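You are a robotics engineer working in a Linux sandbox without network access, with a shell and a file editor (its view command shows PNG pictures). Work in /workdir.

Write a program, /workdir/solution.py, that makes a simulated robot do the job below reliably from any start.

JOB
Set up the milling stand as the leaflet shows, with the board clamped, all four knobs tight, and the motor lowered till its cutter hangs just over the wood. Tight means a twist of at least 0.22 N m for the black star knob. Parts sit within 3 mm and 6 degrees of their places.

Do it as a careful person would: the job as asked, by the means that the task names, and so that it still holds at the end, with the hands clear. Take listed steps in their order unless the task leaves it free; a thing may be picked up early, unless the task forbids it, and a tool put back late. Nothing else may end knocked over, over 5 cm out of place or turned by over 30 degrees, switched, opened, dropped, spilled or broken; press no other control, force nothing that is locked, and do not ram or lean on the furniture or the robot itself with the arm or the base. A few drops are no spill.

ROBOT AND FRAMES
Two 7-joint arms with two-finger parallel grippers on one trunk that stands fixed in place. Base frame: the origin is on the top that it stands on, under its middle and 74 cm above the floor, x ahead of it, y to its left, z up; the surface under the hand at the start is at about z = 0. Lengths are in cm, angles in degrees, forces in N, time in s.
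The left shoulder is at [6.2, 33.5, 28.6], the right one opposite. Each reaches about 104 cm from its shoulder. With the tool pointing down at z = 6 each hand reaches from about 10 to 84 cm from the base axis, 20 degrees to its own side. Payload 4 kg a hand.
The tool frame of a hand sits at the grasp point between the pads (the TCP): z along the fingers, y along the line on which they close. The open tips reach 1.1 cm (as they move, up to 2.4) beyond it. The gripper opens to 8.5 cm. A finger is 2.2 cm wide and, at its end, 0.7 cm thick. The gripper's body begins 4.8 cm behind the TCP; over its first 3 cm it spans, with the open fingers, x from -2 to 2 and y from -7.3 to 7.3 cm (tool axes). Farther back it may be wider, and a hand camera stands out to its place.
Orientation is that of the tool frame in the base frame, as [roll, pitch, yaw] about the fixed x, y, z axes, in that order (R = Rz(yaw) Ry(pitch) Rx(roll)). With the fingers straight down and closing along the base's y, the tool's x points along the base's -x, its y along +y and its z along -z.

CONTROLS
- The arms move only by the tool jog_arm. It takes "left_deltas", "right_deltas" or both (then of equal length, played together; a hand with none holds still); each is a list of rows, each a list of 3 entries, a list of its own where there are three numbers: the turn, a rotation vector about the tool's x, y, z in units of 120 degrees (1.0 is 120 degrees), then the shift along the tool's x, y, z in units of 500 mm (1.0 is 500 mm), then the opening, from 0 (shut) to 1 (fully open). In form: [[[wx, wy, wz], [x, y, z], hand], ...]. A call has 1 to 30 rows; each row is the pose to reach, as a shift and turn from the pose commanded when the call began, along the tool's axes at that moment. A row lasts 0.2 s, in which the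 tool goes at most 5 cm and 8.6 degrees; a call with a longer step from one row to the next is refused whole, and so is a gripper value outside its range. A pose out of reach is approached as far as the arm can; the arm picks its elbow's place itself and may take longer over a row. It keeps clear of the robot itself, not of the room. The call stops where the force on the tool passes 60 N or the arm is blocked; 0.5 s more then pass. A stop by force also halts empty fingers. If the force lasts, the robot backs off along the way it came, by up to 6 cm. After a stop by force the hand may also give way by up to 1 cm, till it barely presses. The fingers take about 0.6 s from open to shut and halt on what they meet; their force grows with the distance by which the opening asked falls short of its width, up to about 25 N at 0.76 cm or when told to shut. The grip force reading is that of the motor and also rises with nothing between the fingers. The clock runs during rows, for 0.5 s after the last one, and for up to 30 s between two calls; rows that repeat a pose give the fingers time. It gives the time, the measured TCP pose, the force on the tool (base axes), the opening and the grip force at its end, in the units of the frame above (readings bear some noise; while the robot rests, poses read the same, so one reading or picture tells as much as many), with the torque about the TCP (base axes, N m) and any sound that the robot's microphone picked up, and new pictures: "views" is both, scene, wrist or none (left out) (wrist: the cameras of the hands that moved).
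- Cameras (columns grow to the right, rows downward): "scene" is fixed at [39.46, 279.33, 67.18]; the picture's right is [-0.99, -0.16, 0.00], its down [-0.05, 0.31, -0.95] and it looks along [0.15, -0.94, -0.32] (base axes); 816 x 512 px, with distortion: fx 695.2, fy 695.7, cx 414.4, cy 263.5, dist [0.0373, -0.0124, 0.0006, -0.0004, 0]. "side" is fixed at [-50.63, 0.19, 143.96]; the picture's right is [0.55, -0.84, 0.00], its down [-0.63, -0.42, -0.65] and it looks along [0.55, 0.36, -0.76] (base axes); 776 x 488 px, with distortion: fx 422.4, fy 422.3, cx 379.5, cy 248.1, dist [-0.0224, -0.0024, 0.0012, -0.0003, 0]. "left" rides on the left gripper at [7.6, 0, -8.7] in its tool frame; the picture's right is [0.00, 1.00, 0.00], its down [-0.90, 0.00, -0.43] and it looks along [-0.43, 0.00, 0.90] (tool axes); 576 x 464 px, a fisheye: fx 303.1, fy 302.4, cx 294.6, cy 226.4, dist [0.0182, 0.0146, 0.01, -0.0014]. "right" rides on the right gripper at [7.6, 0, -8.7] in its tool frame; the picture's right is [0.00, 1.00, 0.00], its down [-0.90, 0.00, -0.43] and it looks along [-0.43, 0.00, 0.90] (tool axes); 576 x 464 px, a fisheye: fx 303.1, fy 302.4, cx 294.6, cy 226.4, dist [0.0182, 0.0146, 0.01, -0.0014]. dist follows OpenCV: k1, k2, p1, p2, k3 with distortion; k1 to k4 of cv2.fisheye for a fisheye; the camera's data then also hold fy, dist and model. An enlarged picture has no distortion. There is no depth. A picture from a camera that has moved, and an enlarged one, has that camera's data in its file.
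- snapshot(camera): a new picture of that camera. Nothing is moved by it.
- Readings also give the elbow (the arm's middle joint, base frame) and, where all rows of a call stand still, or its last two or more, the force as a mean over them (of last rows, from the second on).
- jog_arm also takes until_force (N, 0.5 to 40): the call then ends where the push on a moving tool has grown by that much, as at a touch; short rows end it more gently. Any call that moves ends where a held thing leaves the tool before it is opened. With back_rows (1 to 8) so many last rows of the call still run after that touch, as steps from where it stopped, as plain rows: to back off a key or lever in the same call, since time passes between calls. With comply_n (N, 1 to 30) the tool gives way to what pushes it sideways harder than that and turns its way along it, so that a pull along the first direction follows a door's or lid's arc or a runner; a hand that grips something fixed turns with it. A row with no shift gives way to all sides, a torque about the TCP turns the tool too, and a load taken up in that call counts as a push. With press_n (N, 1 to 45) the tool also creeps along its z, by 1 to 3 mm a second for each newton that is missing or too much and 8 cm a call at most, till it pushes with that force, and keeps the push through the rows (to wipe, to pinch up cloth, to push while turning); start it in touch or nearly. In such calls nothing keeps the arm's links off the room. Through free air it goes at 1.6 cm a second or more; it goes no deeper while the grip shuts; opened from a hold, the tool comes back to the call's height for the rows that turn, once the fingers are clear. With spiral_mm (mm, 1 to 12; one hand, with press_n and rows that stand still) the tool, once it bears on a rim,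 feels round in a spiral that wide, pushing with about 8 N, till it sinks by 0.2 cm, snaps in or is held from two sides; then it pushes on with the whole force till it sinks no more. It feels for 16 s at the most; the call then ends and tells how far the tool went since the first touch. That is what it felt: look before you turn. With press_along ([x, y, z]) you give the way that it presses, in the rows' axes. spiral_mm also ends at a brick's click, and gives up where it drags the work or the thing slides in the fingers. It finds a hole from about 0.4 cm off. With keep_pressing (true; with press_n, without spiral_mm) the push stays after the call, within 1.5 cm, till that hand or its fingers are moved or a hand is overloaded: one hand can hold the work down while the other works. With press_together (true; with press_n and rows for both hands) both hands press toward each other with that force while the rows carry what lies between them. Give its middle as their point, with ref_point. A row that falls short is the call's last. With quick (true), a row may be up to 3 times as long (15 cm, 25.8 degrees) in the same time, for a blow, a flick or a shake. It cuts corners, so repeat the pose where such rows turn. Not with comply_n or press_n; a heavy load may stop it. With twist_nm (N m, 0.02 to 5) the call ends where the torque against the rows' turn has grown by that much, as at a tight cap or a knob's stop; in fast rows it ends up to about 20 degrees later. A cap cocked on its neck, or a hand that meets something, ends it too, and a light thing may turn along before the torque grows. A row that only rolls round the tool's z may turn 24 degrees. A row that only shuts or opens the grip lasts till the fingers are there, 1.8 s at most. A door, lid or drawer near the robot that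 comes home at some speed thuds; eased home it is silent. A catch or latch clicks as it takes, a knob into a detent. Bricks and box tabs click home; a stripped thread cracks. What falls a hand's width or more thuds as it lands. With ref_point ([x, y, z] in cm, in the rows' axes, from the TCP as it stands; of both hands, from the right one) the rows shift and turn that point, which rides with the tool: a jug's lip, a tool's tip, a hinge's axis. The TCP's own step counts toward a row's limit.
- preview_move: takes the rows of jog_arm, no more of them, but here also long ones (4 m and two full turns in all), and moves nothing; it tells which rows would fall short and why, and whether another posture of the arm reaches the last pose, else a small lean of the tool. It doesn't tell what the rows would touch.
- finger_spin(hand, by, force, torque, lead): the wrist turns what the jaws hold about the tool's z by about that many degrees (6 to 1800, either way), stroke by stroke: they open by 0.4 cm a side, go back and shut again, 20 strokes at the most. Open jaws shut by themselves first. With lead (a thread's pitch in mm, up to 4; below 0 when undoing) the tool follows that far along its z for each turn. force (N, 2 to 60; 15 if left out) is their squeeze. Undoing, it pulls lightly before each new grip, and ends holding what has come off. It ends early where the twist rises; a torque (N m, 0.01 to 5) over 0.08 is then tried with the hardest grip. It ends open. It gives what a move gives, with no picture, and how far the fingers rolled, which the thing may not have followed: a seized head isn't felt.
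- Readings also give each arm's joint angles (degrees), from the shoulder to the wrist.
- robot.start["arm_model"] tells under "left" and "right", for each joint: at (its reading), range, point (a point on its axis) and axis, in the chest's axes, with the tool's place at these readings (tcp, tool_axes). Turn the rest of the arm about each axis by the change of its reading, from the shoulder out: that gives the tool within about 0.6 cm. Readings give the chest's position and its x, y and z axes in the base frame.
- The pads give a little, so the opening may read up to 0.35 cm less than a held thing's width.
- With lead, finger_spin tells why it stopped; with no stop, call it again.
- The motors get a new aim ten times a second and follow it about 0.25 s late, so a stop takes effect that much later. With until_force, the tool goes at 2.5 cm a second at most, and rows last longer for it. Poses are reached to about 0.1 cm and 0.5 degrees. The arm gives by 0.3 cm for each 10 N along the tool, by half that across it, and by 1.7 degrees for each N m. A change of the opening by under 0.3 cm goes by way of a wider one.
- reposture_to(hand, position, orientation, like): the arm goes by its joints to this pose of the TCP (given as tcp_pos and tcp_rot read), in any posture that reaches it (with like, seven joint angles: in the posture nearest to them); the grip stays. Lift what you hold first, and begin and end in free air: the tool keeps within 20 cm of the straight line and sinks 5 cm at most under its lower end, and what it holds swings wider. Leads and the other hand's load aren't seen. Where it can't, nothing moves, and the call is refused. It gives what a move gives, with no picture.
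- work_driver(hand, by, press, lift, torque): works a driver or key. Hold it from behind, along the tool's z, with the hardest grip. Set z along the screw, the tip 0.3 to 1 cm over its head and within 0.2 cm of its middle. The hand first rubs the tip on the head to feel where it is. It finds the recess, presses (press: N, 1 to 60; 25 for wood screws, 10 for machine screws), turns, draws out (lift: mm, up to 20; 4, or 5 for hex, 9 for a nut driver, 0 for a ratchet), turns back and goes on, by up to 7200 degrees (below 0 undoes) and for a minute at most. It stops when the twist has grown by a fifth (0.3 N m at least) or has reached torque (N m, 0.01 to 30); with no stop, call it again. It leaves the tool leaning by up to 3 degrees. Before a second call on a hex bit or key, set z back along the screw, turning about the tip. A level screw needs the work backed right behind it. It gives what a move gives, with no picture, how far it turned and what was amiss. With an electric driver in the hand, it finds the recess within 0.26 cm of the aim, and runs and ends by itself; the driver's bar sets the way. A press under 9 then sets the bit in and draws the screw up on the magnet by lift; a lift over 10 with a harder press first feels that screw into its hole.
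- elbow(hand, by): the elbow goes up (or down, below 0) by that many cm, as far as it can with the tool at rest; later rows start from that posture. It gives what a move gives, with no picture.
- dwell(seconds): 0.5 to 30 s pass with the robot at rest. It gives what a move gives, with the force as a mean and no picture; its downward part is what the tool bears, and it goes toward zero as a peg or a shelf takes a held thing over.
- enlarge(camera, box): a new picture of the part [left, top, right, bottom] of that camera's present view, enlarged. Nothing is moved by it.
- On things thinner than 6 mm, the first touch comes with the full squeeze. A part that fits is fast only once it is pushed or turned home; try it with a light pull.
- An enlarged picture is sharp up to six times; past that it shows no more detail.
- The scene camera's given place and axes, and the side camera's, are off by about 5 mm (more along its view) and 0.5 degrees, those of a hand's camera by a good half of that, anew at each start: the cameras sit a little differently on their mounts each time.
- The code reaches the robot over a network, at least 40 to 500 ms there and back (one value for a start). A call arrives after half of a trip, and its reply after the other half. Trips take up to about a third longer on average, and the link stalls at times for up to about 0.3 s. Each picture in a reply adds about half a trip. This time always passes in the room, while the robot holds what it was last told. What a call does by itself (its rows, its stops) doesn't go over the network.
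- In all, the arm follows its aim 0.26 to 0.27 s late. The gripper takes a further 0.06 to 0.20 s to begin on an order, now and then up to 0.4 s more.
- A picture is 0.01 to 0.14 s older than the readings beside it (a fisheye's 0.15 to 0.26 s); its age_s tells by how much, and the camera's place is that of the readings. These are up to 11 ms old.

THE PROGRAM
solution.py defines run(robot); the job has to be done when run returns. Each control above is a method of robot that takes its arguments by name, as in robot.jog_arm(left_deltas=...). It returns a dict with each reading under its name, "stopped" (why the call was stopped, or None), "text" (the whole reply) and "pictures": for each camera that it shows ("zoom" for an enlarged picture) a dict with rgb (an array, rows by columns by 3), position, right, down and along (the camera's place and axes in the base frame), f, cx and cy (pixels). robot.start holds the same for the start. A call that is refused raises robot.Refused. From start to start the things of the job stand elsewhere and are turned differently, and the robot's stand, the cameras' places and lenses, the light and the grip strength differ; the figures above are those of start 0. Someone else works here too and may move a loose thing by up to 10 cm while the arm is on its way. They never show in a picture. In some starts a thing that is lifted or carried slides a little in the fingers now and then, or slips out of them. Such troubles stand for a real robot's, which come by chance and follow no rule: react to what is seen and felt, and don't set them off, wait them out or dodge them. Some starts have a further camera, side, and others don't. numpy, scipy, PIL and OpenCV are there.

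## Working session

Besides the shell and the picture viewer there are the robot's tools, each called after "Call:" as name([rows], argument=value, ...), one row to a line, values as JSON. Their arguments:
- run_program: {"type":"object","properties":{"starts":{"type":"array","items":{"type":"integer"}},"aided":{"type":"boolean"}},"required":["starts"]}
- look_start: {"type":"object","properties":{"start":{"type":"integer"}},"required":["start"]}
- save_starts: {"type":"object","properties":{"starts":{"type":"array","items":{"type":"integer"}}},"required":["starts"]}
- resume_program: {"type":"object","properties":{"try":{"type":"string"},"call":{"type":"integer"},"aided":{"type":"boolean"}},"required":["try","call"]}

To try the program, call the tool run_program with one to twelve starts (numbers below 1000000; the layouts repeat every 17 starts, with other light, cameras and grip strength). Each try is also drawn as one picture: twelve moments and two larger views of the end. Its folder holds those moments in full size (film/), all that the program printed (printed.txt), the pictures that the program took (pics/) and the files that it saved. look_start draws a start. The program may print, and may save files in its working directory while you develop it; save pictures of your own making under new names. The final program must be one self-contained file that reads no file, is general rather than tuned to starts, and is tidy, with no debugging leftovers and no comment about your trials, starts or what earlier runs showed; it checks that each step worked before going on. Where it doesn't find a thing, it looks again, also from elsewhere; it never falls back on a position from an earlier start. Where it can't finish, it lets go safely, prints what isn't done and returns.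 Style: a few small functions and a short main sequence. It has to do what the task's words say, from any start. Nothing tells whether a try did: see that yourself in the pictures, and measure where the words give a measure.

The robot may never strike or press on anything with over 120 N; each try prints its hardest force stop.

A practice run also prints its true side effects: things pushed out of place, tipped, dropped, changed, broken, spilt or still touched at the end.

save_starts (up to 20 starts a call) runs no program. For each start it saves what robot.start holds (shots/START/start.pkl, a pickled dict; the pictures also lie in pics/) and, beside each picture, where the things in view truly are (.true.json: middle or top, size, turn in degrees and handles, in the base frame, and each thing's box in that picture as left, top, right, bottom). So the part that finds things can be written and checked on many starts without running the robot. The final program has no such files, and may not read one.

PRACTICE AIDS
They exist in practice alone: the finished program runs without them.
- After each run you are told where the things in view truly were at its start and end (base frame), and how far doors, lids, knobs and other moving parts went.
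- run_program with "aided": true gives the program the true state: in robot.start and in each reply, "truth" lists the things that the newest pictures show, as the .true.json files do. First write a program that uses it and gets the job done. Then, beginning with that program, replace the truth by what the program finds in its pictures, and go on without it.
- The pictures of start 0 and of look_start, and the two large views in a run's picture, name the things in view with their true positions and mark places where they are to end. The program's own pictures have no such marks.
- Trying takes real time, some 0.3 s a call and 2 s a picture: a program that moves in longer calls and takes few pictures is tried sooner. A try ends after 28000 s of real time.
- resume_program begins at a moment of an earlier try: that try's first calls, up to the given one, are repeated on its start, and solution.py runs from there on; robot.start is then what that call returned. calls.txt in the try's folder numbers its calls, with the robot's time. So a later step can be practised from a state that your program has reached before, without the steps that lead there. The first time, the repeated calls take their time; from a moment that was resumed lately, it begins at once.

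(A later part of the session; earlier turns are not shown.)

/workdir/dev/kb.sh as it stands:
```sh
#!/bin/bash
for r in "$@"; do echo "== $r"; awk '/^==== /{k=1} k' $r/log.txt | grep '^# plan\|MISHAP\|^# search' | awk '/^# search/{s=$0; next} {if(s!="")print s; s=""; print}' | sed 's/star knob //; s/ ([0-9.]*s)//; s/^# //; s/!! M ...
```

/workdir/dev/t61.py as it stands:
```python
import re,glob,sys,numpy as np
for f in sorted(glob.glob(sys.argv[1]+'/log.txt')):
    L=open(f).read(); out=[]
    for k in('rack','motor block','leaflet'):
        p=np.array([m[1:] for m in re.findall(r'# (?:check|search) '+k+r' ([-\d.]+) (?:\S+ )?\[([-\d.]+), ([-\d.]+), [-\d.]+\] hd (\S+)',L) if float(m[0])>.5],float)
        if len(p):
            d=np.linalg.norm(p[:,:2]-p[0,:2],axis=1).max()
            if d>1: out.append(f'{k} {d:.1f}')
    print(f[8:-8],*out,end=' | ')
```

```bash
cd /workdir/dev; cat src/6_plan.py src/7_task.py src/9_main.py; head -22 src/3_vision.py; cat hook.py
```

```text
# ---------------------------------------------------------------- planning

Move = namedtuple('Move', 'cost thing hand grip like target to_seat')


def options(bench, thing, T):
    """What it costs each hand to hold a thing at T in each grip, and which of its likes that takes."""
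    kind, others = thing.kind, bench.known(thing)
    ground, relief = Relief(others), Relief(others + [Thing(kind, T)])
    grips, widths, grip_costs = map(np.array, zip(*kind.grips()))
    tools = product(T, kind.likes, grips)
    tilt, costs = 180 - lean(tools), np.full((2, len(tools)), np.inf)
    live = (tilt < 66) & (tools[:, 2, 3] > 1)
    for hand, row in zip(bench.hands, costs):
        repeats = sum(norm(tools[live] - tool, axis=(1, 2)) < 1.3 for who, tool in bench.tried if who is hand)
        above = raised(tools[live], max(HOVER, kind.lead + 2))
        row[live] = hand.strain(tools[live]) + hand.strain(above) / 2 + 6 * repeats ** 2
    costs += (tilt / 20) ** 2 + np.resize(grip_costs, len(tools))
    for width in set(widths):
        tips = (fingertip(width) - fingertip(width + SLACK)) * Z
        shut, eased, wide = (dots(jaws(width + slack)[:2], .7) for slack in (0, SLACK, SLACK + 1.2))
        eased, wide, body = eased + tips, wide + tips, gripper(width + SLACK) + tips
        for points, around, margin, height, penalty in (
                (shut, ground, .2, .1, np.inf), (eased, relief, .2, .1, np.inf), (body, relief, .2, .1, np.inf),
                (gripper(OPEN), relief, .8, 1 - HOVER, np.inf), (body, ground, 2.5, .1, (tilt / 22) ** 2),
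                (wide, relief, .2, .2, 2), (wide, relief, .6, .2, 1)):
            live = np.isfinite(costs).any(0) & (np.resize(widths, len(tools)) == width)
            live[live] = around.clearance(apply(tools[live], points), margin) < height
            costs += np.where(live, penalty, 0)
    costs = costs.reshape(2, len(kind.likes), len(grips))
    return costs.min(1), costs.argmin(1)


def resting_places(bench, thing, stands):
    """Poses on free spots of the table where a thing can be put down for a new grip."""
    kind, relief, places = thing.kind, Relief(bench.known(thing)), []
    spots = apply(bench.table.pose, np.mgrid[-16:25:2, -52:53:2, :1].reshape(3, -1).T)
    room = ndimage.distance_transform_edt(relief.map < .1)[cells(spots)] * CELL
    merit = np.minimum(room - kind.size / 2, 7) - abs(spots[:, 1]) / 20
    for _ in range(6):
        spot = spots[merit.argmax()]
        merit[norm(spots - spot, axis=1) < 12] = -np.inf
        places += [pose(spot, heading * Z) @ stand for stand in stands
                   for heading in range(0, 360 if lean(stand) else kind.every, 60)]
    return [T for T in places if relief.under(apply(T, kind.points()), 1.2).max() < .1]


def route(bench, thing, seat, places):
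    """The first move of the cheapest way to the seat by way of the places."""
    places, grips = [thing.pose, seat] + places, thing.kind.grips()
    costs, likes = map(np.array, zip(*(options(bench, thing, T) for T in places)))
    if thing.kind is KNOB:
        costs[1, :, np.array([lean(grip.tool) < 179 for grip in grips])] = np.inf
    moves = costs[:, None] + costs
    totals = moves[0] + dijkstra(moves.min((2, 3)), indices=1)[:, None, None]
    totals[:2 if thing.kind is KNOB and lean(thing.pose) > 4 else 1] = np.inf
    to, hand, grip = np.unravel_index(totals.argmin(), totals.shape)
    like, like_there = thing.kind.likes[likes[[0, to], hand, grip]]
    return Move(totals.min(), thing, bench.hands[hand], grips[grip], like, places[to] @ like_there, to == 1)


def plan(bench, things, seat):
    """The next move toward filling a seat: straight there or to a place for a new grip. None if no grip will do."""
    kind = things[0].kind
    bridge = next(thing for thing in bench.things if thing.kind is BRIDGE)
    as_it_lies = [rest for rest in kind.rests[1:] if abs(lean(rest) - lean(things[0].pose)) < 16]
    stands = kind.stands + as_it_lies * (kind is KNOB)
    for count in range(len(stands) + 1):
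        moves = [route(bench, thing, seat, resting_places(bench, thing, stands[:count])) for thing in things]
        move = min(moves, key=lambda move: move.cost + min(norm(move.thing.middle() - bridge.middle()), 10))
        if move.cost < (16 if count < len(kind.stands) else np.inf):
            break
    return move if move.cost < np.inf else None


def plan_drag(bench, thing):
    """A hand, a pose with its shut fingertips on top of a thing, and a shift that takes the thing toward the open."""
    ground, points = Relief(bench.known(thing)), apply(thing.pose, thing.kind.points())
    room = ndimage.distance_transform_edt(ground.map < points[:, 2].min() + .5) * CELL
    shifts = np.vstack([ring(3, 0, corners=12), ring(1.6, 0, corners=8)])
    gains = np.array([np.percentile(room[cells(points + shift / 2)], 10)
                      + np.isfinite(options(bench, thing, pose(shift / 2) @ thing.pose)[0]).any() for shift in shifts])
    gains += np.random.default_rng(len(bench.tried)).normal(size=len(shifts)) * min(len(bench.tried) / 8, 1)
    top = np.r_[thing.middle()[:2], Relief([thing]).under(thing.middle(), .6)]
    tools = product(pose(top), turned(Z, np.arange(0, 360, 30)), pose([0 * X, .6 * X, -.6 * X]),
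                    turned(Y, np.arange(-40, 41, 20)), DOWN, pose(-fingertip(0) * Z))
    aside = norm(apply(tools, fingertip(0) * Z[None])[:, 0] - top, axis=1)
    clear = [ground.clearance(apply(tools, gripper(0)) + shift, .3) > .2 for shift in [0 * Z, *shifts]]
    costs = np.array([hand.strain(tools) + hand.strain(raised(tools, HOVER)) for hand in bench.hands])
    costs += (180 - lean(tools)) / 5 + 10 * aside
    costs = costs[:, None] - 30 * gains[:, None] + np.where(clear[0] & clear[1:], 0, np.inf)
    if np.isinf(costs.min()):
        raise Mishap(f'no hand can get at the {thing.kind.name}')
    hand, shift, tool = np.unravel_index(costs.argmin(), costs.shape)
    return bench.hands[hand], tools[tool], shifts[shift]


# ---------------------------------------------------------------- the steps

ATTEMPTS = 20


def allow_for_slide(bench, hand):
    """Looks whether the held part has sunk or swung between the pads. Tells whether it is about where it should be."""
    view, kind, known = hand.look(), hand.part.kind, bench.visible()
    images, relief = {view: view.evidence(kind, known)}, Relief(known)
    pads, down = pose((fingertip(hand.width) - 1) * Z), -hand.at[2, :3] * (1, 0, 1)

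    def held(sink, swing, aside=0, roll=0, yaw=0):
        return pads @ pose(sink * down + aside * Y, (roll, swing, yaw)) @ inv(pads) @ hand.hold

    def fitted(start):
        x = start + fit(kind, images, relief, lambda x, _: hand.at @ held(*start + x),
                        spread=(1, 3, .1, 2, 3), reaches=(1, .7, .5, .3, .2))
        match = judge(kind, hand.at @ held(*x), images, relief)
        return match.score + 2 * match.crisp - start[0] / 8, x[0], x[1]

    _, sink, swing = max(map(fitted, np.outer((0, 1.2, 2.4), (1, 0, 0, 0, 0))))
    hand.hold = held(sink * (sink > .35), swing * (abs(swing) > 4.5 and kind is not KNOB))
    return kind.size < 20 or confirm(kind, hand.at @ hand.hold, images, relief).crisp > .62


def pick(bench, move):
    """Looks at a thing from close by, grips it and draws it up. A knob that is already on its thread stays there."""
    thing, hand, grip = move.thing, move.hand, move.grip
    planned, bench.last_spot = thing.pose, thing.middle()
    bench.tried.append((hand, planned @ move.like @ grip.tool))
    bench.bring(hand, raised(planned @ move.like @ grip.tool, HOVER))
    nearby = [other for other in bench.loose() if norm(other.middle() - bench.last_spot) < 12]
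    review(bench, nearby, [hand.look()], thing)
    if bench.missing() or norm((thing.pose - planned)[:3, 3]) > .6:
        raise Mishap('something is not where it was')
    tool = thing.pose @ move.like @ grip.tool
    hand.move(raised(tool, HOVER), grip.width + SLACK, rest=1)
    if hand.move(raised(tool, 4), until_force=8) or hand.move(tool, until_force=6):
        raise Mishap('the fingers met something')
    error = (inv(hand.at) @ tool)[:3, 3]
    if norm(error) > .4:
        raise Mishap('the hand fell short')
    hand.move(opening=0, rest=3)
    if abs(hand.opening - grip.width + .15) > .6:
        raise Mishap(f'the fingers missed the {thing.kind.name}')
    hand.part, hand.width, hand.hold = thing, hand.opening, pose(error * (1, 0, 1)) @ inv(grip.tool)
    hand.origin, thing.pose = thing.pose @ move.like, None
    if hand.move(raised(tool, np.clip(thing.kind.lead, 1.5, 2.5)), until_force=22):
        hand.part, thing.pose = None, hand.origin
        hand.move(tool)
        if thing.kind is not KNOB or norm((thing.pose - move.target)[:2, 3]) > .6:
            raise Mishap(f'the {thing.kind.name} is stuck')


def carry(bench, hand, target, height):
    """Brings the held part over a place. Returns the tool's pose that sets it there."""
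    planned = target @ inv(hand.hold)
    bench.tried.append((hand, planned))
    bench.bring(hand, raised(planned, height))
    if not allow_for_slide(bench, hand) and target is not hand.origin:
        raise Mishap(f'the {hand.part.kind.name} is not held as planned')
    tool = target @ inv(hand.hold)
    if not np.allclose(tool, planned):
        hand.move(raised(tool, height), until_force=10)
    return tool


def drag(bench, thing):
    """Rolls or slides a thing out of a tight spot, under the fingertips."""
    hand, tool, shift = plan_drag(bench, thing)
    bench.tried.append((hand, tool))
    hand.move(opening=0, rest=3)
    bench.bring(hand, raised(tool, HOVER))
    thing.pose, bench.last_spot = None, thing.middle()
    if hand.move(raised(tool, -.8), until_force=4):
        hand.move(raised(hand.aim, -.2))
        hand.move(pose(shift) @ hand.aim, until_force=20)
    hand.move(raised(hand.aim, HOVER))
    hand.let_go()


def set_down(bench, hand, target):
    """Lowers the held part until it bears, and lets go. What does not stand level may then roll."""
    hand.move(raised(carry(bench, hand, target, min(hand.part.kind.lead, 6) + 1.5), -.5), until_force=5)
    hand.part.pose, bench.last_spot = None if 1 < lean(target) < 179 else target, target[:3, 3]
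    hand.let_go()


def insert(bench, hand, seat):
    """Brings the held part over its seat and pushes it home, feeling for the way in."""
    kind = hand.part.kind
    tool = carry(bench, hand, seat, kind.lead + kind.slide + 1)
    hand.move(raised(tool, -.5), until_force=5 if kind is KNOB else 8)
    for radius, allowed in (4, .12 if kind is KNOB else .25), (7, .45):
        if hand.at[2, 3] - tool[2, 3] > allowed:
            feel = dict(comply_n=3) if kind in (PALE, DARK) else dict(spiral_mm=radius)
            hand.move(rest=5, press_n=15, press_along=(-hand.at[2, :3]).tolist(), **feel)
    if hand.at[2, 3] - tool[2, 3] > (1 if kind in (KNOB, SLEEVE, MOTOR) else .55):
        raise Mishap(f'the {kind.name} does not go in')
    hand.part.pose, hand.part, bench.last_spot = seat, None, seat[:3, 3]


def tighten(hand, seat, least):
    """Spins the knob between the fingers down its thread. Tells whether it came tight after a least turn."""
    for _ in range(6):
        reply = hand.robot.finger_spin(hand=hand.name, by=1800, lead=1.25, torque=.35, force=20)
        hand.read(reply)
        hand.aim, hand.asked, least = hand.at, hand.opening, least - reply['fingers rolled']
        if hand.opening < 2 or 'rose to the torque' in reply['text']:
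            return hand.opening > 2 and least <= 0
        hand.move(pose(seat[:3, 3] + 2.9 * Z, np.degrees(np.arctan2(hand.at[1, 0], hand.at[0, 0])) * Z) @ DOWN)
    return False


def centre_board(bench, hand, board, held):
    """Measures a board against the plate, from across it so that its ends show alike, and shifts it along."""
    lookouts = product(bench.plate.pose, pose(18 * Z), turned(Z, np.array([0, 180])), pose(-4 * X), DOWN)
    for _ in range(4):
        bench.bring(hand, lookouts[hand.strain(lookouts).argmin()])
        views = [hand.look()]
        board.pose = check(bench, board, views).pose
        error = (check(bench, bench.plate, views).pose - board.pose)[1, 3]
        if abs(error) < .13:
            return
        bench.bring(hand, raised(held, HOVER))
        hand.move(opening=hand.width + SLACK, rest=2)
        if abs(error) > .8 or hand.move(raised(held, .1), until_force=6):
            break
        hand.move(opening=0, rest=3)
        goal = pose((0, error, .2)) @ hand.at
        for _ in range(3):
            hand.move(pose((goal - hand.at)[:3, 3]) @ hand.aim)
        hand.move(raised(hand.aim, -.5), until_force=4)
        hand.let_go()
    raise Mishap(f'the {board.kind.name} is not centred')


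def seat_part(bench, move):
    """Puts the held part in, and makes sure that it sits there."""
    thing, hand, kind = move.thing, move.hand, move.thing.kind
    seat, fresh = hand.plate @ inv(bench.plate.pose) @ move.target, hand.part is not None
    if fresh:
        insert(bench, hand, seat)
    if kind is KNOB:
        thing.pose = raised(seat, -.4)
        thing.fixed = tighten(hand, seat, 1200 * fresh)
    held = hand.aim
    hand.let_go()
    if not thing.fixed:
        review(bench, [thing], [hand.look()], thing)
        if kind is KNOB or thing.pose is None or norm((thing.pose - seat)[:2, 3]) > .45:
            raise Mishap(f'the {kind.name} does not sit right')
        if kind in (PALE, DARK):
            centre_board(bench, hand, thing, held)
        thing.fixed = True


def free_hands(bench):
    """Puts back what is held, and opens the fingers."""
    for hand in bench.hands:
        if hand.part:
            set_down(bench, hand, hand.origin)
        elif hand.asked < OPEN:
            bench.last_spot = hand.at[:3, 3]
            hand.let_go()


def install(bench, kind, seat):
    """Does one step of the leaflet, and goes on from whatever happens on the way."""
    things = [thing for thing in bench.things if thing.kind is kind and not thing.fixed]
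    bench.seat, bench.tried = seat, []
    for _ in range(ATTEMPTS):
        try:
            free_hands(bench)
            if bench.missing():
                find_again(bench)
            move = plan(bench, things, seat)
            if move is None:
                drag(bench, things[0])
                continue
            things = [move.thing] if move.thing in things else things
            pick(bench, move)
            if move.to_seat:
                return seat_part(bench, move)
            set_down(bench, move.hand, move.target)
        except bench.troubles as trouble:
            print(f'{kind.name}: {trouble}')
    raise Mishap(f'the {kind.name} cannot be put in')


def withdraw(bench):
    """Leaves both hands empty and clear of the stand."""
    for _ in range(3):
        try:
            free_hands(bench)
            for hand in bench.hands:
                hand.park(Relief(bench.known()))
            return
        except bench.troubles as trouble:
            print(f'Withdrawing: {trouble}')


def run(robot):
    bench, steps = Bench(robot), list(STEPS)
    try:
        survey(bench)
        while steps:
            kind, seat = steps[0]
            install(bench, kind, bench.plate.pose @ seat)
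            steps.pop(0)
    except bench.troubles as trouble:
        print(f'Stopped: {trouble}. Not done:', ', '.join(kind.name for kind, _ in steps))
    withdraw(bench)
# ---------------------------------------------------------------- vision

# Colours as log(red / green), log(blue / green) in white light. Black is told from grey by its brightness.
COLOURS = dict(table=(-.15, -.135), grey=(0, 0), paper=(.04, -.11), pale=(.18, -.33), dark=(.25, -.15),
               orange=(.65, -.75), red=(1.1, -.17), blue=(-.22, .3))
Match = namedtuple('Match', 'score shown crisp pose')


def chroma(rgb):
    logs = np.log(rgb + 4.)
    return logs[..., ::2] - logs[..., 1:2]


def light_tint(rgb):
    """The colour cast of a camera, from the green of the table."""
    colours = chroma(cv2.GaussianBlur(rgb, (0, 0), 2))
    return np.median(colours[(colours.sum(-1) < -.17) & (colours[..., 0] < -.04)], 0) - COLOURS['table']


def camera_pose(picture):
    axes = np.stack([picture[axis] for axis in ('right', 'down', 'along')], 1)
    return pose(picture['position'], Rotation.from_matrix(axes).as_rotvec(degrees=True))


# ================= development hook
import pickle, time, traceback
LOG = open('log.txt', 'w')
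def log(*a): print(*a, file=LOG, flush=True)
STATE = dict(bench=None, n=0, truth=None, time=0)
def hd(T): return round(float(np.degrees(np.arctan2(T[1, 0], T[0, 0]))), 1)
def show(T): return 'None' if T is None else f'{T[:3, 3].round(2).tolist()} hd {hd(T)} lean {lean(T):.1f}'
class Spy:
    def __init__(s, r): s.r, s.start, s.Refused = r, r.start, r.Refused
    def __getattr__(s, name):
        def call(**kw):
            STATE['n'] += 1
            try: o = getattr(s.r, name)(**kw)
            except s.r.Refused as e:
                log(STATE['n'], name, 'REFUSED', e, {k: np.round(v, 1).tolist() for k, v in kw.items() if k in ('position', 'like', 'orientation')}); raise
            if 'truth' in o: STATE['truth'] = o['truth']
            n = kw.get('hand') or ('left' if 'left_deltas' in kw else 'right')
            if 'time' in o and name != 'enlarge':
                STATE['time'] = o['time']
                extra = [l for l in o['text'].split('\n') if not l.startswith(('left', 'right', 'chest', 'time'))]
                opts = {k: v for k, v in kw.items() if k not in ('hand', 'views', 'position', 'orientation', 'like', 'left_deltas', 'right_deltas')}
                log(STATE['n'], f"{o['time']:.0f}s", n[0], name[:3], opts or '', o[n + '_tcp_pos'], o[n + '_tcp_rot'], 'F', o[n + '_force'], 'M', o[n + '_moment'], 'w', o[n + '_opening'], [int(a) for a in o[n + '_joint angles']], *[e[:230] for e in extra])
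            return o
        return call
_view = View.__init__
def _init(self, hand, picture):
    _view(self, hand, picture)
    b = STATE['bench']; self.number = STATE['n']
    d = dict(picture, rgb=cv2.imencode('.png', picture['rgb'])[1], at=hand.at, opening=hand.opening, tint=hand.tint, mount=hand.mount, eye=hand.eye, offset=np.eye(4) if hand.plate is None else hand.plate @ inv(b.plate.pose), hand=hand.name, truth=STATE['truth'],
             hold=hand.hold if hand.part else None, held=hand.part.kind.name if hand.part else None, things=[(t.kind.name, t.pose, t.fixed) for t in b.things])
    pickle.dump(d, open(f'v{self.number:03d}.pkl', 'wb')); log(self.number, 'view', hand.name, 'f', picture['f'])
View.__init__ = _init
_bench = Bench.__init__
def _binit(self, robot): STATE['bench'] = self; _bench(self, robot)
Bench.__init__ = _binit
_mis = Mishap.__init__
Mishap.__init__ = lambda self, *a: (log('!! MISHAP', *a), _mis(self, *a))[1]
def _wrap(name, fmt):
    if name not in globals(): return
    f = globals()[name]
    def g(*a, **k):
        t = time.time(); r = f(*a, **k); log('#', name, fmt(r, *a), f'({time.time() - t:.1f}s)'); return r
    globals()[name] = g
def near_truth(kind, T):
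    if T is None or not STATE['truth']: return ''
    m = apply(T, kind.middle[None])[0]
    c = [t for t in STATE['truth'] if t['name'].endswith(kind.name)]
    if not c: return ''
    t = min(c, key=lambda t: norm(t['centre'] - m))
    return f"err {(m - t['centre']).round(2).tolist()} true yaw {t['yaw']} tilt {t['tilt']}" if norm(t['centre'] - m) < 3 else ''
_wrap('search', lambda r, kind, *a: f'{kind.name} {r.score:.2f} {show(r.pose)} {near_truth(kind, r.pose)}')
_wrap('check', lambda r, b, t, *a: f'{t.kind.name} {r.score:.2f} {r.shown} {show(r.pose)} moved {(r.pose - t.pose)[:2, 3].round(2)} {near_truth(t.kind, r.pose)}')
_wrap('calibrate', lambda r, b, h: f'{h.name} {show(h.plate)} mount {h.mount[:3, 3].round(2)} {Rotation.from_matrix(h.mount[:3, :3]).as_rotvec(degrees=True).round(2)}')
def plan_txt(m):
    if m is None: return 'NONE'
    tool = m.thing.pose @ m.like @ m.grip.tool
    return f"{m.thing.kind.name} {m.hand.name} cost {m.cost:.1f} tilt {180 - lean(tool):.0f} at {tool[:3, 3].round(1)} grip {m.grip.tool[:3, 3].round(1)} w {m.grip.width} to {'seat' if m.to_seat else show(m.target)}"
_wrap('plan', lambda r, *a: plan_txt(r))
_slide = allow_for_slide
def allow_for_slide(b, h):
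    before = h.hold; r = _slide(b, h); k = h.part.kind; d = h.hold @ inv(before); m = apply(before, k.middle[None])
    log(f"# in_hand {k.name} seen-hold {(h.at[:3, :3] @ (apply(d, m) - m)[0]).round(2)} rot(tool) {Rotation.from_matrix(d[:3, :3]).as_rotvec(degrees=True).round(1)} | hold {near_truth(k, h.at @ h.hold)} hd {hd(h.at @ h.hold)}"); return r
_wrap('plan_drag', lambda r, b, t: f'{t.kind.name} {r[0].name} {show(r[1])} by {r[2].round(1)}')
_wrap('find_again', lambda r, *a: '')
_install = install
def install(b, kind, seat):
    log(f"==== {kind.name} -> {show(seat)}"); _install(b, kind, seat)
_run = run
def run(robot):
    t = time.time()
    try: _run(Spy(robot))
    except Exception: log(traceback.format_exc()); print(traceback.format_exc()[-400:])
    print('wall', round(time.time() - t), 'cpu', round(time.process_time()))
```

```bash
cd /workdir/dev; export OMP_NUM_THREADS=1 OPENBLAS_NUM_THREADS=1; cat ../runs/020_start3010/printed.txt | head -40; echo ------; cat ../runs/020_start3015/printed.txt | head; grep -n "finger_spin" -A1 ../runs/020_start3015/log.txt | cut -c1-400 | head -60; python3 t61.py '../runs/020*'
```

```text
stop peg: the stop peg slipped out of the fingers
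stop peg: the stop peg slipped out of the fingers
stop peg: the hardwood board is not to be seen
hardwood board: the hardwood board slipped out of the fingers
heel post: the heel post does not sit right
star knob: the fingers missed the star knob
star knob: something is not where it was
milling motor: something is not where it was
wall 3007 cpu 171
------
wall 2294 cpu 56
020_start2008 | 020_start3000 | 020_start3002 | 020_start3007 | 020_start3008 | 020_start3009 | 020_start3010 | 020_start3011 | 020_start3012 | 020_start3013 | 020_start3014 | 020_start3015 | 
```

```bash
cd /workdir/dev; cat t61.py; grep -n " fin " ../runs/020_start3015/log.txt | sed -e 's/F \[.*\] w/w/' | cut -c1-520; echo; ./kb.sh ../runs/020_start3010 | cut -c1-200 | sed -n 1,90p
```

```text
import re,glob,sys,numpy as np
for f in sorted(glob.glob(sys.argv[1]+'/log.txt')):
    L=open(f).read(); out=[]
    for k in('rack','motor block','leaflet'):
        p=np.array([m[1:] for m in re.findall(r'# (?:check|search) '+k+r' ([-\d.]+) (?:\S+ )?\[([-\d.]+), ([-\d.]+), [-\d.]+\] hd (\S+)',L) if float(m[0])>.5],float)
        if len(p):
            d=np.linalg.norm(p[:,:2]-p[0,:2],axis=1).max()
            if d>1: out.append(f'{k} {d:.1f}')
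    print(f[8:-8],*out,end=' | ')
356:243 540s r fin {'by': 1800, 'lead': 1.25, 'torque': 0.35, 'force': 20} [30.48, -32.2, 11.04] [179.6, 0.2, 100.3] w 5.19 [58, 63, 111, 140, -57, 82, -175] fingers rolled: 980.0 strokes: 6
358:245 602s r fin {'by': 1800, 'lead': 1.25, 'torque': 0.35, 'force': 20} [30.49, -32.25, 10.42] [179.6, 0.3, 100.5] w 5.19 [58, 63, 109, 141, -58, 80, -175] fingers rolled: 720.0 strokes: 5
360:247 657s r fin {'by': 1800, 'lead': 1.25, 'torque': 0.35, 'force': 20} [30.49, -32.22, 10.46] [179.9, 0.0, -163.7] w 5.17 [61, 40, 90, 140, -53, 54, -96] fingers rolled: 475.0 strokes: 5 stopped: the twist at the wrist rose to the torque asked for
383:265 755s r fin {'by': 1800, 'lead': 1.25, 'torque': 0.35, 'force': 20} [30.49, -7.8, 11.13] [179.8, 0.1, -179.7] w 5.18 [92, 38, 69, 122, -46, 52, -175] fingers rolled: 960.0 strokes: 6
385:267 817s r fin {'by': 1800, 'lead': 1.25, 'torque': 0.35, 'force': 20} [30.52, -7.82, 10.45] [179.5, 0.4, -179.8] w 5.18 [92, 38, 68, 123, -47, 51, -174] fingers rolled: 720.0 strokes: 5
387:269 874s r fin {'by': 1800, 'lead': 1.25, 'torque': 0.35, 'force': 20} [30.51, -7.76, 10.52] [180.0, -0.2, -104.3] w 5.18 [77, 28, 42, 121, -28, 40, -119] fingers rolled: 501.0 strokes: 5 stopped: the twist at the wrist rose to the torque asked for
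501:359 1114s l fin {'by': 1800, 'lead': 1.25, 'torque': 0.35, 'force': 20} [21.31, -12.24, 15.45] [179.7, 0.7, 80.2] w 5.22 [35, 48, -65, 92, 47, 69, 169] fingers rolled: 940.0 strokes: 6
503:361 1175s l fin {'by': 1800, 'lead': 1.25, 'torque': 0.35, 'force': 20} [21.28, -12.33, 14.81] [179.2, 0.5, 80.3] w 5.15 [35, 49, -66, 93, 49, 69, 167] fingers rolled: 720.0 strokes: 5
505:363 1244s l fin {'by': 1800, 'lead': 1.25, 'torque': 0.35, 'force': 20} [21.31, -12.3, 14.85] [179.4, 0.2, 152.6] w 5.17 [42, 42, -49, 92, 35, 62, 105] fingers rolled: 681.0 strokes: 6 stopped: the twist at the wrist rose to the torque asked for
547:398 1375s r fin {'by': 1800, 'lead': 1.25, 'torque': 0.35, 'force': 20} [39.68, -27.7, 15.57] [179.9, 0.5, 130.3] w 5.17 [65, 52, 98, 120, -53, 77, -174] fingers rolled: 950.0 strokes: 6
549:400 1437s r fin {'by': 1800, 'lead': 1.25, 'torque': 0.35, 'force': 20} [39.69, -27.72, 14.79] [179.5, -0.2, 130.8] w 5.2 [64, 51, 95, 121, -53, 75, -174] fingers rolled: 720.0 strokes: 5
551:402 1492s r fin {'by': 1800, 'lead': 1.25, 'torque': 0.35, 'force': 20} [39.72, -27.69, 14.94] [179.7, -0.4, -120.3] w 5.21 [55, 27, 63, 120, -31, 51, -94] fingers rolled: 475.0 strokes: 5 stopped: the twist at the wrist rose to the torque asked for

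== ../runs/020_start3010
plan stop peg left cost 3.5 tilt 0 at [49.3 50.   5.3] grip [0.  0.  2.9] w 1.8 to seat
!! the stop peg slipped out of the fingers
search stop peg 0.98 [34.43, 17.69, 2.9] hd -20.9 lean 90.0 err [-0.0, 0.08, -0.0] true yaw 159.0 tilt 90
plan stop peg left cost 25.1 tilt 15 at [34.2 17.1  4.9] grip [-2.   0.   0.7] w 1.8 to [24.53, 72.06, 0.9] hd 165.0 lean 90.
search stop peg 0.97 [24.58, 72.08, 0.9] hd -59.2 lean 90.0 err [0.03, 0.04, 0.0] true yaw 121.0 tilt 90
plan stop peg left cost 23.5 tilt 45 at [22.  70.5  2.7] grip [-1.8  0.   3. ] w 1.8 to seat
!! the stop peg slipped out of the fingers
!! the arm was stopped
!! the arm was stopped
search stop peg 0.75 [30.55, 22.85, 3.4] hd -58.6 lean 0.0 err [0.05, 0.05, -0.05] true yaw 59.0 tilt 0
!! the arm was stopped
!! the arm was stopped
!! the arm was stopped
search stop peg 0.75 [30.55, 22.85, 3.4] hd -58.6 lean 0.0 err [0.05, 0.05, -0.05] true yaw 59.0 tilt 0
!! the arm was stopped
search hardwood board 0.15 [2.23, 52.29, 2.75] hd 171.8 lean 90.0 
!! the arm was stopped
search hardwood board 0.15 [2.23, 52.29, 2.75] hd 171.8 lean 90.0 
!! the arm was stopped
search hardwood board 0.15 [2.23, 52.29, 2.75] hd 171.8 lean 90.0 
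!! the arm was stopped
search hardwood board 0.15 [2.23, 52.29, 2.75] hd 171.8 lean 90.0 
!! the arm was stopped
search hardwood board 0.15 [2.23, 52.29, 2.75] hd 171.8 lean 90.0 
!! the arm was stopped
search hardwood board 0.15 [2.23, 52.29, 2.75] hd 171.8 lean 90.0 
!! the arm was stopped
search hardwood board 0.15 [2.23, 52.29, 2.75] hd 171.8 lean 90.0 
!! the arm was stopped
search hardwood board 0.15 [2.23, 52.29, 2.75] hd 171.8 lean 90.0 
!! the arm was stopped
search hardwood board 0.15 [2.23, 52.29, 2.75] hd 171.8 lean 90.0 
!! the arm was stopped
search hardwood board 0.15 [2.23, 52.29, 2.75] hd 171.8 lean 90.0 
!! the arm was stopped
search hardwood board 0.15 [2.23, 52.29, 2.75] hd 171.8 lean 90.0 
!! the arm was stopped
search hardwood board 0.15 [2.23, 52.29, 2.75] hd 171.8 lean 90.0 
!! the arm was stopped
search hardwood board 0.15 [2.23, 52.29, 2.75] hd 171.8 lean 90.0 
!! the arm was stopped
search hardwood board 0.15 [2.23, 52.29, 2.75] hd 171.8 lean 90.0 
!! the arm was stopped
search hardwood board 0.15 [2.23, 52.29, 2.75] hd 171.8 lean 90.0 
!! the arm was stopped
search hardwood board 0.15 [2.23, 52.29, 2.75] hd 171.8 lean 90.0 
!! the hardwood board is not to be seen
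!! the arm was stopped
!! the arm was stopped
search hardwood board 0.16 [2.3, 52.78, 2.75] hd 168.1 lean 90.0 
!! the arm was stopped
search hardwood board 0.16 [2.3, 52.78, 2.75] hd 168.1 lean 90.0 
!! the arm was stopped
search hardwood board 0.78 [15.38, 55.04, -0.0] hd -107.8 lean 0.0 err [-0.02, 0.04, -0.0] true yaw -108.0 tilt 0
plan stop peg right cost 3.9 tilt 0 at [30.5 22.8  6.3] grip [0.  0.  2.9] w 1.8 to seat
plan stop peg left cost 4.0 tilt 0 at [53.9 50.   5.3] grip [0.  0.  2.9] w 1.8 to seat
plan stop peg left cost 4.4 tilt 0 at [49.1 45.4  5.3] grip [0.  0.  2.9] w 1.8 to seat
plan stop peg left cost 5.5 tilt 15 at [53.9 45.8  5.3] grip [-0.4  0.   2.9] w 1.8 to seat
plan packing board left cost 3.0 tilt 0 at [32.8 53.4  2.4] grip [0.  0.  2.4] w 5.5 to seat
plan hardwood board left cost 5.0 tilt 15 at [15.5 55.6  2.8] grip [-0.6  0.   2.8] w 5.5 to seat
!! the hardwood board slipped out of the fingers
search hardwood board 1.19 [15.49, 55.21, 0.0] hd -109.9 lean 0.0 err [-0.01, 0.01, 0.0] true yaw -110.0 tilt 0
plan hardwood board left cost 5.7 tilt 0 at [16.3 57.6  2.9] grip [-2.5  0.   2.9] w 5.5 to seat
plan heel post left cost 2.1 tilt 0 at [49.4 54.6  5.5] grip [0.  0.  3.1] w 2 to seat
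!! the heel post does not sit right
plan heel post right cost 2.0 tilt 0 at [30.9  3.9  5.1] grip [0.  0.  3.1] w 2 to seat
plan heel post left cost 3.3 tilt 0 at [54.1 54.5  5.5] grip [0.  0.  3.1] w 2 to seat
plan strap clamp left cost 2.8 tilt 0 at [38.9 72.4  2.7] grip [1.2 0.  2.7] w 2.6 to seat
plan strap clamp left cost 4.0 tilt 0 at [52.1 61.9  2.7] grip [1.2 0.  2.7] w 2.6 to seat
plan right cost 2.5 tilt 0 at [31.3 -4.3  3.7] grip [0.  0.  3.7] w 3.45 to seat
!! the fingers missed the star knob
plan left cost 2.5 tilt 0 at [31.3 -4.4  3.7] grip [0.  0.  3.7] w 3.45 to seat
!! something is not where it was
search 0.57 [37.29, -3.99, 0.0] hd 176.4 lean 0.0 
plan right cost 2.5 tilt 0 at [37.3 -4.   3.7] grip [0.  0.  3.7] w 3.45 to seat
plan left cost 3.1 tilt 0 at [17.  -5.5  3.7] grip [0.  0.  3.7] w 3.45 to seat
plan depth sleeve right cost 4.5 tilt 15 at [ 33.2 -21.3   6.8] grip [-0.6  0.   6.8] w 2.8 to seat
plan depth sleeve left cost 1.9 tilt 0 at [ 24.1 -21.4   6.9] grip [0.  0.  6.9] w 2.8 to seat
plan motor bridge right cost 2.6 tilt 0 at [ 41.9 -19.5   2.2] grip [0.  0.  2.2] w 5.8 to seat
plan right cost 21.2 tilt 0 at [ 34.1 -10.9   2.5] grip [0.  0.  2.5] w 3.45 to seat
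plan left cost 2.5 tilt 0 at [23.9 -8.2  3.7] grip [0.  0.  3.7] w 3.45 to seat
plan milling motor right cost 1.9 tilt 0 at [54.9 -8.4 15.3] grip [0.  0.  8.5] w 5.2 to seat
!! something is not where it was
plan milling motor right cost 2.1 tilt 0 at [54.3 -8.5 15.3] grip [0.  0.  8.5] w 5.2 to seat
```

```bash
cd /workdir/dev; grep -n "MISHAP" ../runs/020_start3010/log.txt | head -8; awk 'NR>=95 && NR<=260' ../runs/020_start3010/log.txt | grep -v "^# check" | cut -c1-330 | sed -n 1,130p
```

```text
75:!! MISHAP the stop peg slipped out of the fingers
182:!! MISHAP the stop peg slipped out of the fingers
187:!! MISHAP the arm was stopped
189:!! MISHAP the arm was stopped
215:!! MISHAP the arm was stopped
217:!! MISHAP the arm was stopped
219:!! MISHAP the arm was stopped
222:!! MISHAP the arm was stopped
# search stop peg 0.87 [34.56, 17.62, 2.9] hd -19.2 lean 90.0 err [0.15, 0.01, -0.0] true yaw 159.0 tilt 90 (1.2s)
50 135s l rep  [31.28, 14.4, 11.91] [179.9, 0.0, -139.8] F [0.1, -0.8, -0.3] M [0.0, 0.01, 0.04] w 8.53 [32, 18, -4, 126, 2, 35, 101]
51 view left f 649.1
52 136s l jog  [31.28, 14.45, 16.04] [180.0, 0.0, -139.8] F [0.1, 0.6, -0.4] M [0.0, 0.01, 0.01] w 8.53 [31, 13, -4, 122, 1, 44, 102]
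53 143s l rep  [38.08, 15.63, 15.96] [179.8, 0.1, -20.2] F [-0.4, 0.4, 0.2] M [-0.01, 0.01, 0.03] w 8.53 [29, 18, 1, 114, -1, 47, -6]
54 144s l jog  [38.11, 15.63, 12.02] [179.8, 0.2, -20.2] F [0.2, 0.0, 0.1] M [0.01, -0.03, 0.01] w 8.53 [29, 23, 1, 117, -1, 39, -6]
55 view left f 650.8
56 145s l jog  [38.15, 15.71, 16.07] [179.8, 0.0, -20.2] F [-1.2, 0.4, -1.1] M [-0.01, 0.0, 0.02] w 8.53 [29, 18, 1, 114, -1, 47, -6]
57 151s l rep  [35.07, 20.93, 15.99] [179.9, -0.1, 79.9] F [-0.3, -0.8, 0.3] M [0.0, -0.02, 0.0] w 8.53 [24, 13, 2, 122, 0, 44, -101]
58 152s l jog  [35.03, 20.98, 11.96] [-180.0, -0.1, 79.9] F [0.1, -0.1, -1.0] M [0.0, 0.0, -0.02] w 8.53 [24, 18, 2, 126, -1, 35, -100]
59 view left f 649.5
# search stop peg 0.98 [34.43, 17.69, 2.9] hd -20.9 lean 90.0 err [-0.0, 0.08, -0.0] true yaw 159.0 tilt 90 (1.2s)
# find_again  (76.4s)
# plan stop peg left cost 25.1 tilt 15 at [34.2 17.1  4.9] grip [-2.   0.   0.7] w 1.8 to [24.53, 72.06, 0.9] hd 165.0 lean 90.0 (5.3s)
60 161s l rep  [34.19, 17.09, 12.9] [180.0, 14.8, 69.1] F [0.0, -0.4, 0.8] M [0.01, 0.0, 0.03] w 8.53 [14, 19, 0, 125, -23, 39, -65]
61 view left f 237.7
62 162s l jog  [34.23, 17.05, 12.91] [180.0, 14.8, 69.1] F [0.2, 0.2, -0.8] M [0.01, 0.01, 0.03] w 2.69 [15, 19, 0, 125, -23, 39, -65]
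63 164s l jog {'until_force': 8} [34.29, 17.12, 8.88] [-179.9, 14.9, 69.1] F [0.9, -0.1, 0.0] M [-0.03, 0.0, -0.01] w 2.69 [13, 25, -2, 127, -27, 31, -60]
64 166s l jog {'until_force': 6} [34.28, 17.15, 4.89] [-179.9, 14.9, 69.1] F [0.4, -0.2, 0.7] M [0.0, 0.0, 0.0] w 2.69 [10, 31, -5, 129, -30, 23, -55]
65 168s l jog  [34.3, 17.12, 4.92] [-179.9, 14.9, 69.1] F [-0.3, 0.3, 0.1] M [0.0, 0.0, 0.0] w 1.79 [10, 31, -5, 129, -30, 23, -55]
66 170s l jog {'until_force': 22} [34.33, 17.09, 6.44] [180.0, 14.8, 69.1] F [-0.5, -0.5, -0.8] M [0.02, -0.02, 0.01] w 1.79 [12, 29, -3, 128, -29, 26, -57]
67 170s l jog  [34.3, 17.08, 7.43] [180.0, 14.8, 69.1] F [-1.0, 0.2, -0.4] M [0.0, -0.03, 0.0] w 1.79 [12, 27, -3, 128, -28, 28, -58]
68 174s l jog  [40.77, 47.07, 6.03] [176.7, 11.1, 44.3] F [0.4, -0.3, -0.2] M [-0.01, 0.0, 0.04] w 1.79 [-26, 36, 1, 109, -10, 44, -9]
69 177s l jog  [24.0, 71.76, 5.81] [180.0, 15.0, 30.3] F [0.4, 0.4, 0.4] M [0.0, -0.02, 0.01] w 1.78 [-56, 43, 6, 95, 4, 54, 27]
70 view left f 237.7
# in_hand stop peg seen-hold [0. 0. 0.] rot(tool) [-0.  0. -0.] | hold err [-0.08, 0.01, 0.02] true yaw 122.0 tilt 90 hd -60.5
71 179s l jog {'until_force': 5} [24.1, 71.75, 2.89] [-179.9, 15.0, 30.3] F [1.2, -0.6, 0.5] M [0.01, 0.03, 0.01] w 1.78 [-56, 46, 6, 96, 4, 50, 27] stopped in row 2 (left hand): the force on the tool changed by as much as was asked; the commanded pose now lies on the row's line, as far along as the tool got
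72 181s l jog  [24.11, 71.75, 2.89] [-179.9, 15.0, 30.3] F [-0.6, 0.2, 0.1] M [-0.01, 0.02, 0.01] w 2.67 [-56, 46, 6, 96, 4, 50, 27]
73 182s l jog  [24.05, 71.73, 10.85] [-179.9, 14.9, 30.3] F [-0.3, -0.3, -0.1] M [0.0, 0.02, 0.0] w 2.67 [-55, 38, 6, 93, 4, 61, 28]
74 184s l jog  [24.07, 71.76, 10.85] [-179.9, 14.9, 30.3] F [0.1, 0.0, -0.1] M [0.0, -0.02, 0.01] w 8.54 [-55, 38, 6, 93, 4, 61, 28]
75 189s l rep  [26.02, 69.46, 21.97] [179.9, 0.1, 120.0] F [0.0, -0.2, -0.2] M [0.01, -0.02, 0.02] w 8.54 [-58, 19, 4, 99, -1, 60, -56]
76 view left f 237.7
77 197s l rep  [21.57, 72.07, 21.98] [-179.8, 0.1, 0.0] F [-0.2, 0.1, -0.4] M [0.03, -0.01, -0.02] w 8.54 [-67, 20, 0, 98, 0, 61, 68]
78 view left f 237.7
# search stop peg 0.90 [24.56, 72.08, 0.9] hd -58.8 lean 90.0 err [0.01, 0.04, 0.0] true yaw 121.0 tilt 90 (0.7s)
79 201s l rep  [27.09, 69.16, 9.88] [-179.8, 0.2, -40.1] F [0.6, -0.4, 0.2] M [0.01, 0.0, 0.0] w 8.54 [-60, 30, 0, 109, 0, 40, 99]
80 view left f 649.5
81 207s l rep  [26.0, 75.22, 9.95] [179.8, 0.0, 60.0] F [0.3, -0.7, 0.4] M [0.02, -0.01, 0.01] w 8.54 [-65, 35, 0, 99, 0, 45, 5]
82 view left f 650.2
83 214s l rep  [20.04, 71.75, 9.98] [179.7, 0.1, 179.7] F [0.0, 0.7, -0.2] M [-0.01, 0.0, 0.01] w 8.54 [-71, 29, -1, 110, 1, 39, -110]
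84 view left f 650.8
# search stop peg 0.97 [24.58, 72.08, 0.9] hd -59.2 lean 90.0 err [0.03, 0.04, 0.0] true yaw 121.0 tilt 90 (1.0s)
# find_again  (58.5s)
# plan stop peg left cost 23.5 tilt 45 at [22.  70.5  2.7] grip [-1.8  0.   3. ] w 1.8 to seat (5.3s)
85 223s l rep  [12.23, 79.7, 7.29] [168.7, -21.6, 108.7] F [0.5, -0.1, -0.8] M [0.0, 0.0, 0.0] w 8.54 [-84, 31, 0, 125, 38, -1, -61]
86 226s l rep  [21.99, 70.54, 10.69] [-180.0, -44.8, 30.9] F [0.0, 0.3, -0.7] M [0.0, 0.0, 0.0] w 8.54 [-95, 32, 0, 140, 71, -42, -9]
87 view left f 237.7
88 228s l jog  [21.98, 70.56, 10.69] [-180.0, -44.8, 30.9] F [-0.1, 0.0, 0.6] M [0.02, 0.0, -0.01] w 2.77 [-95, 33, 0, 140, 71, -42, -9]
89 230s l jog {'until_force': 8} [21.99, 70.51, 6.69] [-180.0, -44.8, 30.9] F [0.0, 0.6, -0.4] M [-0.02, 0.0, 0.01] w 2.77 [-94, 41, 2, 141, 63, -47, 2]
90 233s l jog {'until_force': 6} [22.0, 70.54, 2.63] [-180.0, -44.8, 30.9] F [0.8, 0.0, -0.2] M [-0.03, 0.01, 0.02] w 2.77 [-93, 50, 3, 140, 58, -52, 10]
91 234s l jog  [22.0, 70.53, 2.63] [-180.0, -44.8, 30.9] F [0.8, 0.1, 0.8] M [-0.01, -0.02, -0.02] w 1.75 [-93, 50, 3, 140, 58, -52, 10]
92 236s l jog {'until_force': 22} [22.0, 70.52, 4.17] [-180.0, -44.8, 30.9] F [0.9, 0.3, 0.1] M [-0.02, 0.02, 0.02] w 1.75 [-93, 47, 3, 140, 59, -50, 7]
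93 237s l jog  [21.96, 70.57, 18.3] [-179.8, -44.8, 31.0] F [-0.3, -0.3, 0.1] M [-0.03, -0.02, -0.05] w 1.75 [-98, 17, -2, 136, 93, -38, -37]
94 reposture_to REFUSED it found no way there; nothing moved {'position': [37.3, 39.0, 14.3], 'like': [-40.2, 22.5, 2.2, 127.7, -45.3, 49.8, 104.9], 'orientation': [158.5, -26.2, -21.4]}
95 241s l jog  [36.47, 39.37, 14.95] [155.6, -23.9, -16.1] F [0.8, 0.3, -1.1] M [0.01, 0.0, 0.01] w 1.75 [-55, 22, -15, 126, 142, -47, -88]
96 245s l jog  [26.83, 27.14, 11.53] [152.8, 14.6, -78.5] F [-0.2, -0.4, -0.2] M [-0.01, 0.0, 0.0] w 1.75 [23, 30, 11, 118, 175, -62, -113]
97 248s l jog  [33.3, 14.1, 8.92] [179.1, 44.4, -119.6] F [-0.3, 0.3, 0.1] M [0.0, 0.01, 0.0] w 0.0 [102, 56, 57, 114, 173, -49, -107] stopped in row 14 (left hand): the held thing left the tool; the commanded pose is now the measured one
!! MISHAP the stop peg slipped out of the fingers
98 250s l jog  [33.29, 14.11, 8.92] [179.1, 44.4, -119.6] F [-0.1, -0.2, 0.2] M [0.0, -0.01, -0.03] w 0.99 [102, 56, 57, 114, 173, -49, -107]
99 251s l jog  [33.27, 14.09, 12.96] [179.1, 44.3, -119.6] F [0.7, -0.2, 0.5] M [-0.02, 0.02, 0.02] w 0.99 [105, 52, 62, 113, 175, -54, -105]
100 253s l jog  [33.28, 14.09, 12.87] [179.1, 44.4, -119.6] F [0.4, 0.5, 0.6] M [-0.03, 0.01, -0.01] w 8.52 [105, 53, 62, 113, 175, -54, -105]
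101 254s l jog  [33.28, 14.09, 12.87] [179.1, 44.4, -119.6] F [-0.2, -0.2, 0.6] M [0.02, 0.01, 0.0] w 8.52 [105, 53, 62, 113, 175, -54, -105]
!! MISHAP the arm was stopped
102 255s l jog  [33.28, 14.09, 12.87] [179.1, 44.4, -119.6] F [-0.7, -0.2, -0.5] M [-0.02, 0.02, -0.02] w 8.52 [105, 53, 62, 113, 175, -54, -105]
!! MISHAP the arm was stopped
103 view left f 237.7
104 view right f 237.7
# search hardwood board 0.15 [2.23, 52.29, 2.75] hd 171.8 lean 90.0  (0.8s)
# search stop peg 0.75 [30.55, 22.85, 3.4] hd -58.6 lean 0.0 err [0.05, 0.05, -0.05] true yaw 59.0 tilt 0 (0.7s)
105 258s l jog  [33.28, 14.09, 12.87] [179.1, 44.4, -119.6] F [0.1, -0.2, -0.7] M [-0.02, 0.02, 0.01] w 8.52 [105, 53, 62, 113, 175, -54, -105]
!! MISHAP the arm was stopped
106 259s l jog  [33.28, 14.09, 12.87] [179.1, 44.4, -119.6] F [-0.2, -0.1, 0.7] M [-0.03, -0.02, 0.0] w 8.52 [105, 53, 62, 113, 175, -54, -105]
!! MISHAP the arm was stopped
107 260s l jog  [33.28, 14.09, 12.87] [179.1, 44.4, -119.6] F [0.2, 0.1, -0.8] M [-0.01, 0.01, 0.03] w 8.52 [105, 53, 62, 113, 175, -54, -105]
!! MISHAP the arm was stopped
# search stop peg 0.75 [30.55, 22.85, 3.4] hd -58.6 lean 0.0 err [0.05, 0.05, -0.05] true yaw 59.0 tilt 0 (0.6s)
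108 262s l jog  [33.28, 14.09, 12.87] [179.1, 44.4, -119.6] F [-0.7, 0.3, -0.9] M [0.01, -0.02, 0.02] w 8.52 [105, 53, 62, 113, 175, -54, -105]
!! MISHAP the arm was stopped
# search hardwood board 0.15 [2.23, 52.29, 2.75] hd 171.8 lean 90.0  (0.9s)
109 264s l jog  [33.28, 14.09, 12.87] [179.1, 44.4, -119.6] F [0.1, -0.5, 0.7] M [-0.01, 0.0, -0.02] w 8.52 [105, 53, 62, 113, 175, -54, -105]
!! MISHAP the arm was stopped
```

```bash
cd /workdir/dev; awk 'NR>=240 && NR<=480' ../runs/020_start3010/log.txt | grep -v "^# check\|MISHAP the arm\|^# search hard" | cut -c1-250 | sed -e 's/F \[.*\] w/w/' | sed -n 1,60p; echo; for d in ../runs/019* ../runs/020*; do echo $d $(grep -c REFUSED $d/log.txt) $(grep -c "arm was stopped" $d/log.txt); done
```

```text
109 264s l jog  [33.28, 14.09, 12.87] [179.1, 44.4, -119.6] w 8.52 [105, 53, 62, 113, 175, -54, -105]
110 266s l jog  [33.28, 14.09, 12.87] [179.1, 44.4, -119.6] w 8.52 [105, 53, 62, 113, 175, -54, -105]
111 269s l jog  [33.28, 14.09, 12.87] [179.1, 44.4, -119.6] w 8.52 [105, 53, 62, 113, 175, -54, -105]
112 271s l jog  [33.28, 14.09, 12.87] [179.1, 44.4, -119.6] w 8.52 [105, 53, 62, 113, 175, -54, -105]
113 274s l jog  [33.28, 14.09, 12.87] [179.1, 44.4, -119.6] w 8.52 [105, 53, 62, 113, 175, -54, -105]
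114 276s l jog  [33.28, 14.09, 12.87] [179.1, 44.4, -119.6] w 8.52 [105, 53, 62, 113, 175, -54, -105]
115 279s l jog  [33.28, 14.09, 12.87] [179.1, 44.4, -119.6] w 8.52 [105, 53, 62, 113, 175, -54, -105]
116 282s l jog  [33.28, 14.09, 12.87] [179.1, 44.4, -119.6] w 8.52 [105, 53, 62, 113, 175, -54, -105]
117 284s l jog  [33.28, 14.09, 12.87] [179.1, 44.4, -119.6] w 8.52 [105, 53, 62, 113, 175, -54, -105]
118 287s l jog  [33.28, 14.09, 12.87] [179.1, 44.4, -119.6] w 8.52 [105, 53, 62, 113, 175, -54, -105]
119 290s l jog  [33.29, 14.09, 12.97] [179.1, 44.4, -119.6] w 8.52 [105, 52, 62, 113, 175, -54, -105]

../runs/019_start1001 0 0
../runs/019_start1002 2 6
../runs/019_start1004 0 0
../runs/019_start1005 1 0
../runs/019_start1010 0 0
../runs/019_start1011 0 49
../runs/020_start2008 0 0
../runs/020_start3000 0 0
../runs/020_start3002 0 0
../runs/020_start3007 0 0
../runs/020_start3008 0 0
../runs/020_start3009 0 0
../runs/020_start3010 1 25
../runs/020_start3011 0 0
../runs/020_start3012 0 0
../runs/020_start3013 0 0
../runs/020_start3014 0 0
../runs/020_start3015 0 0
```

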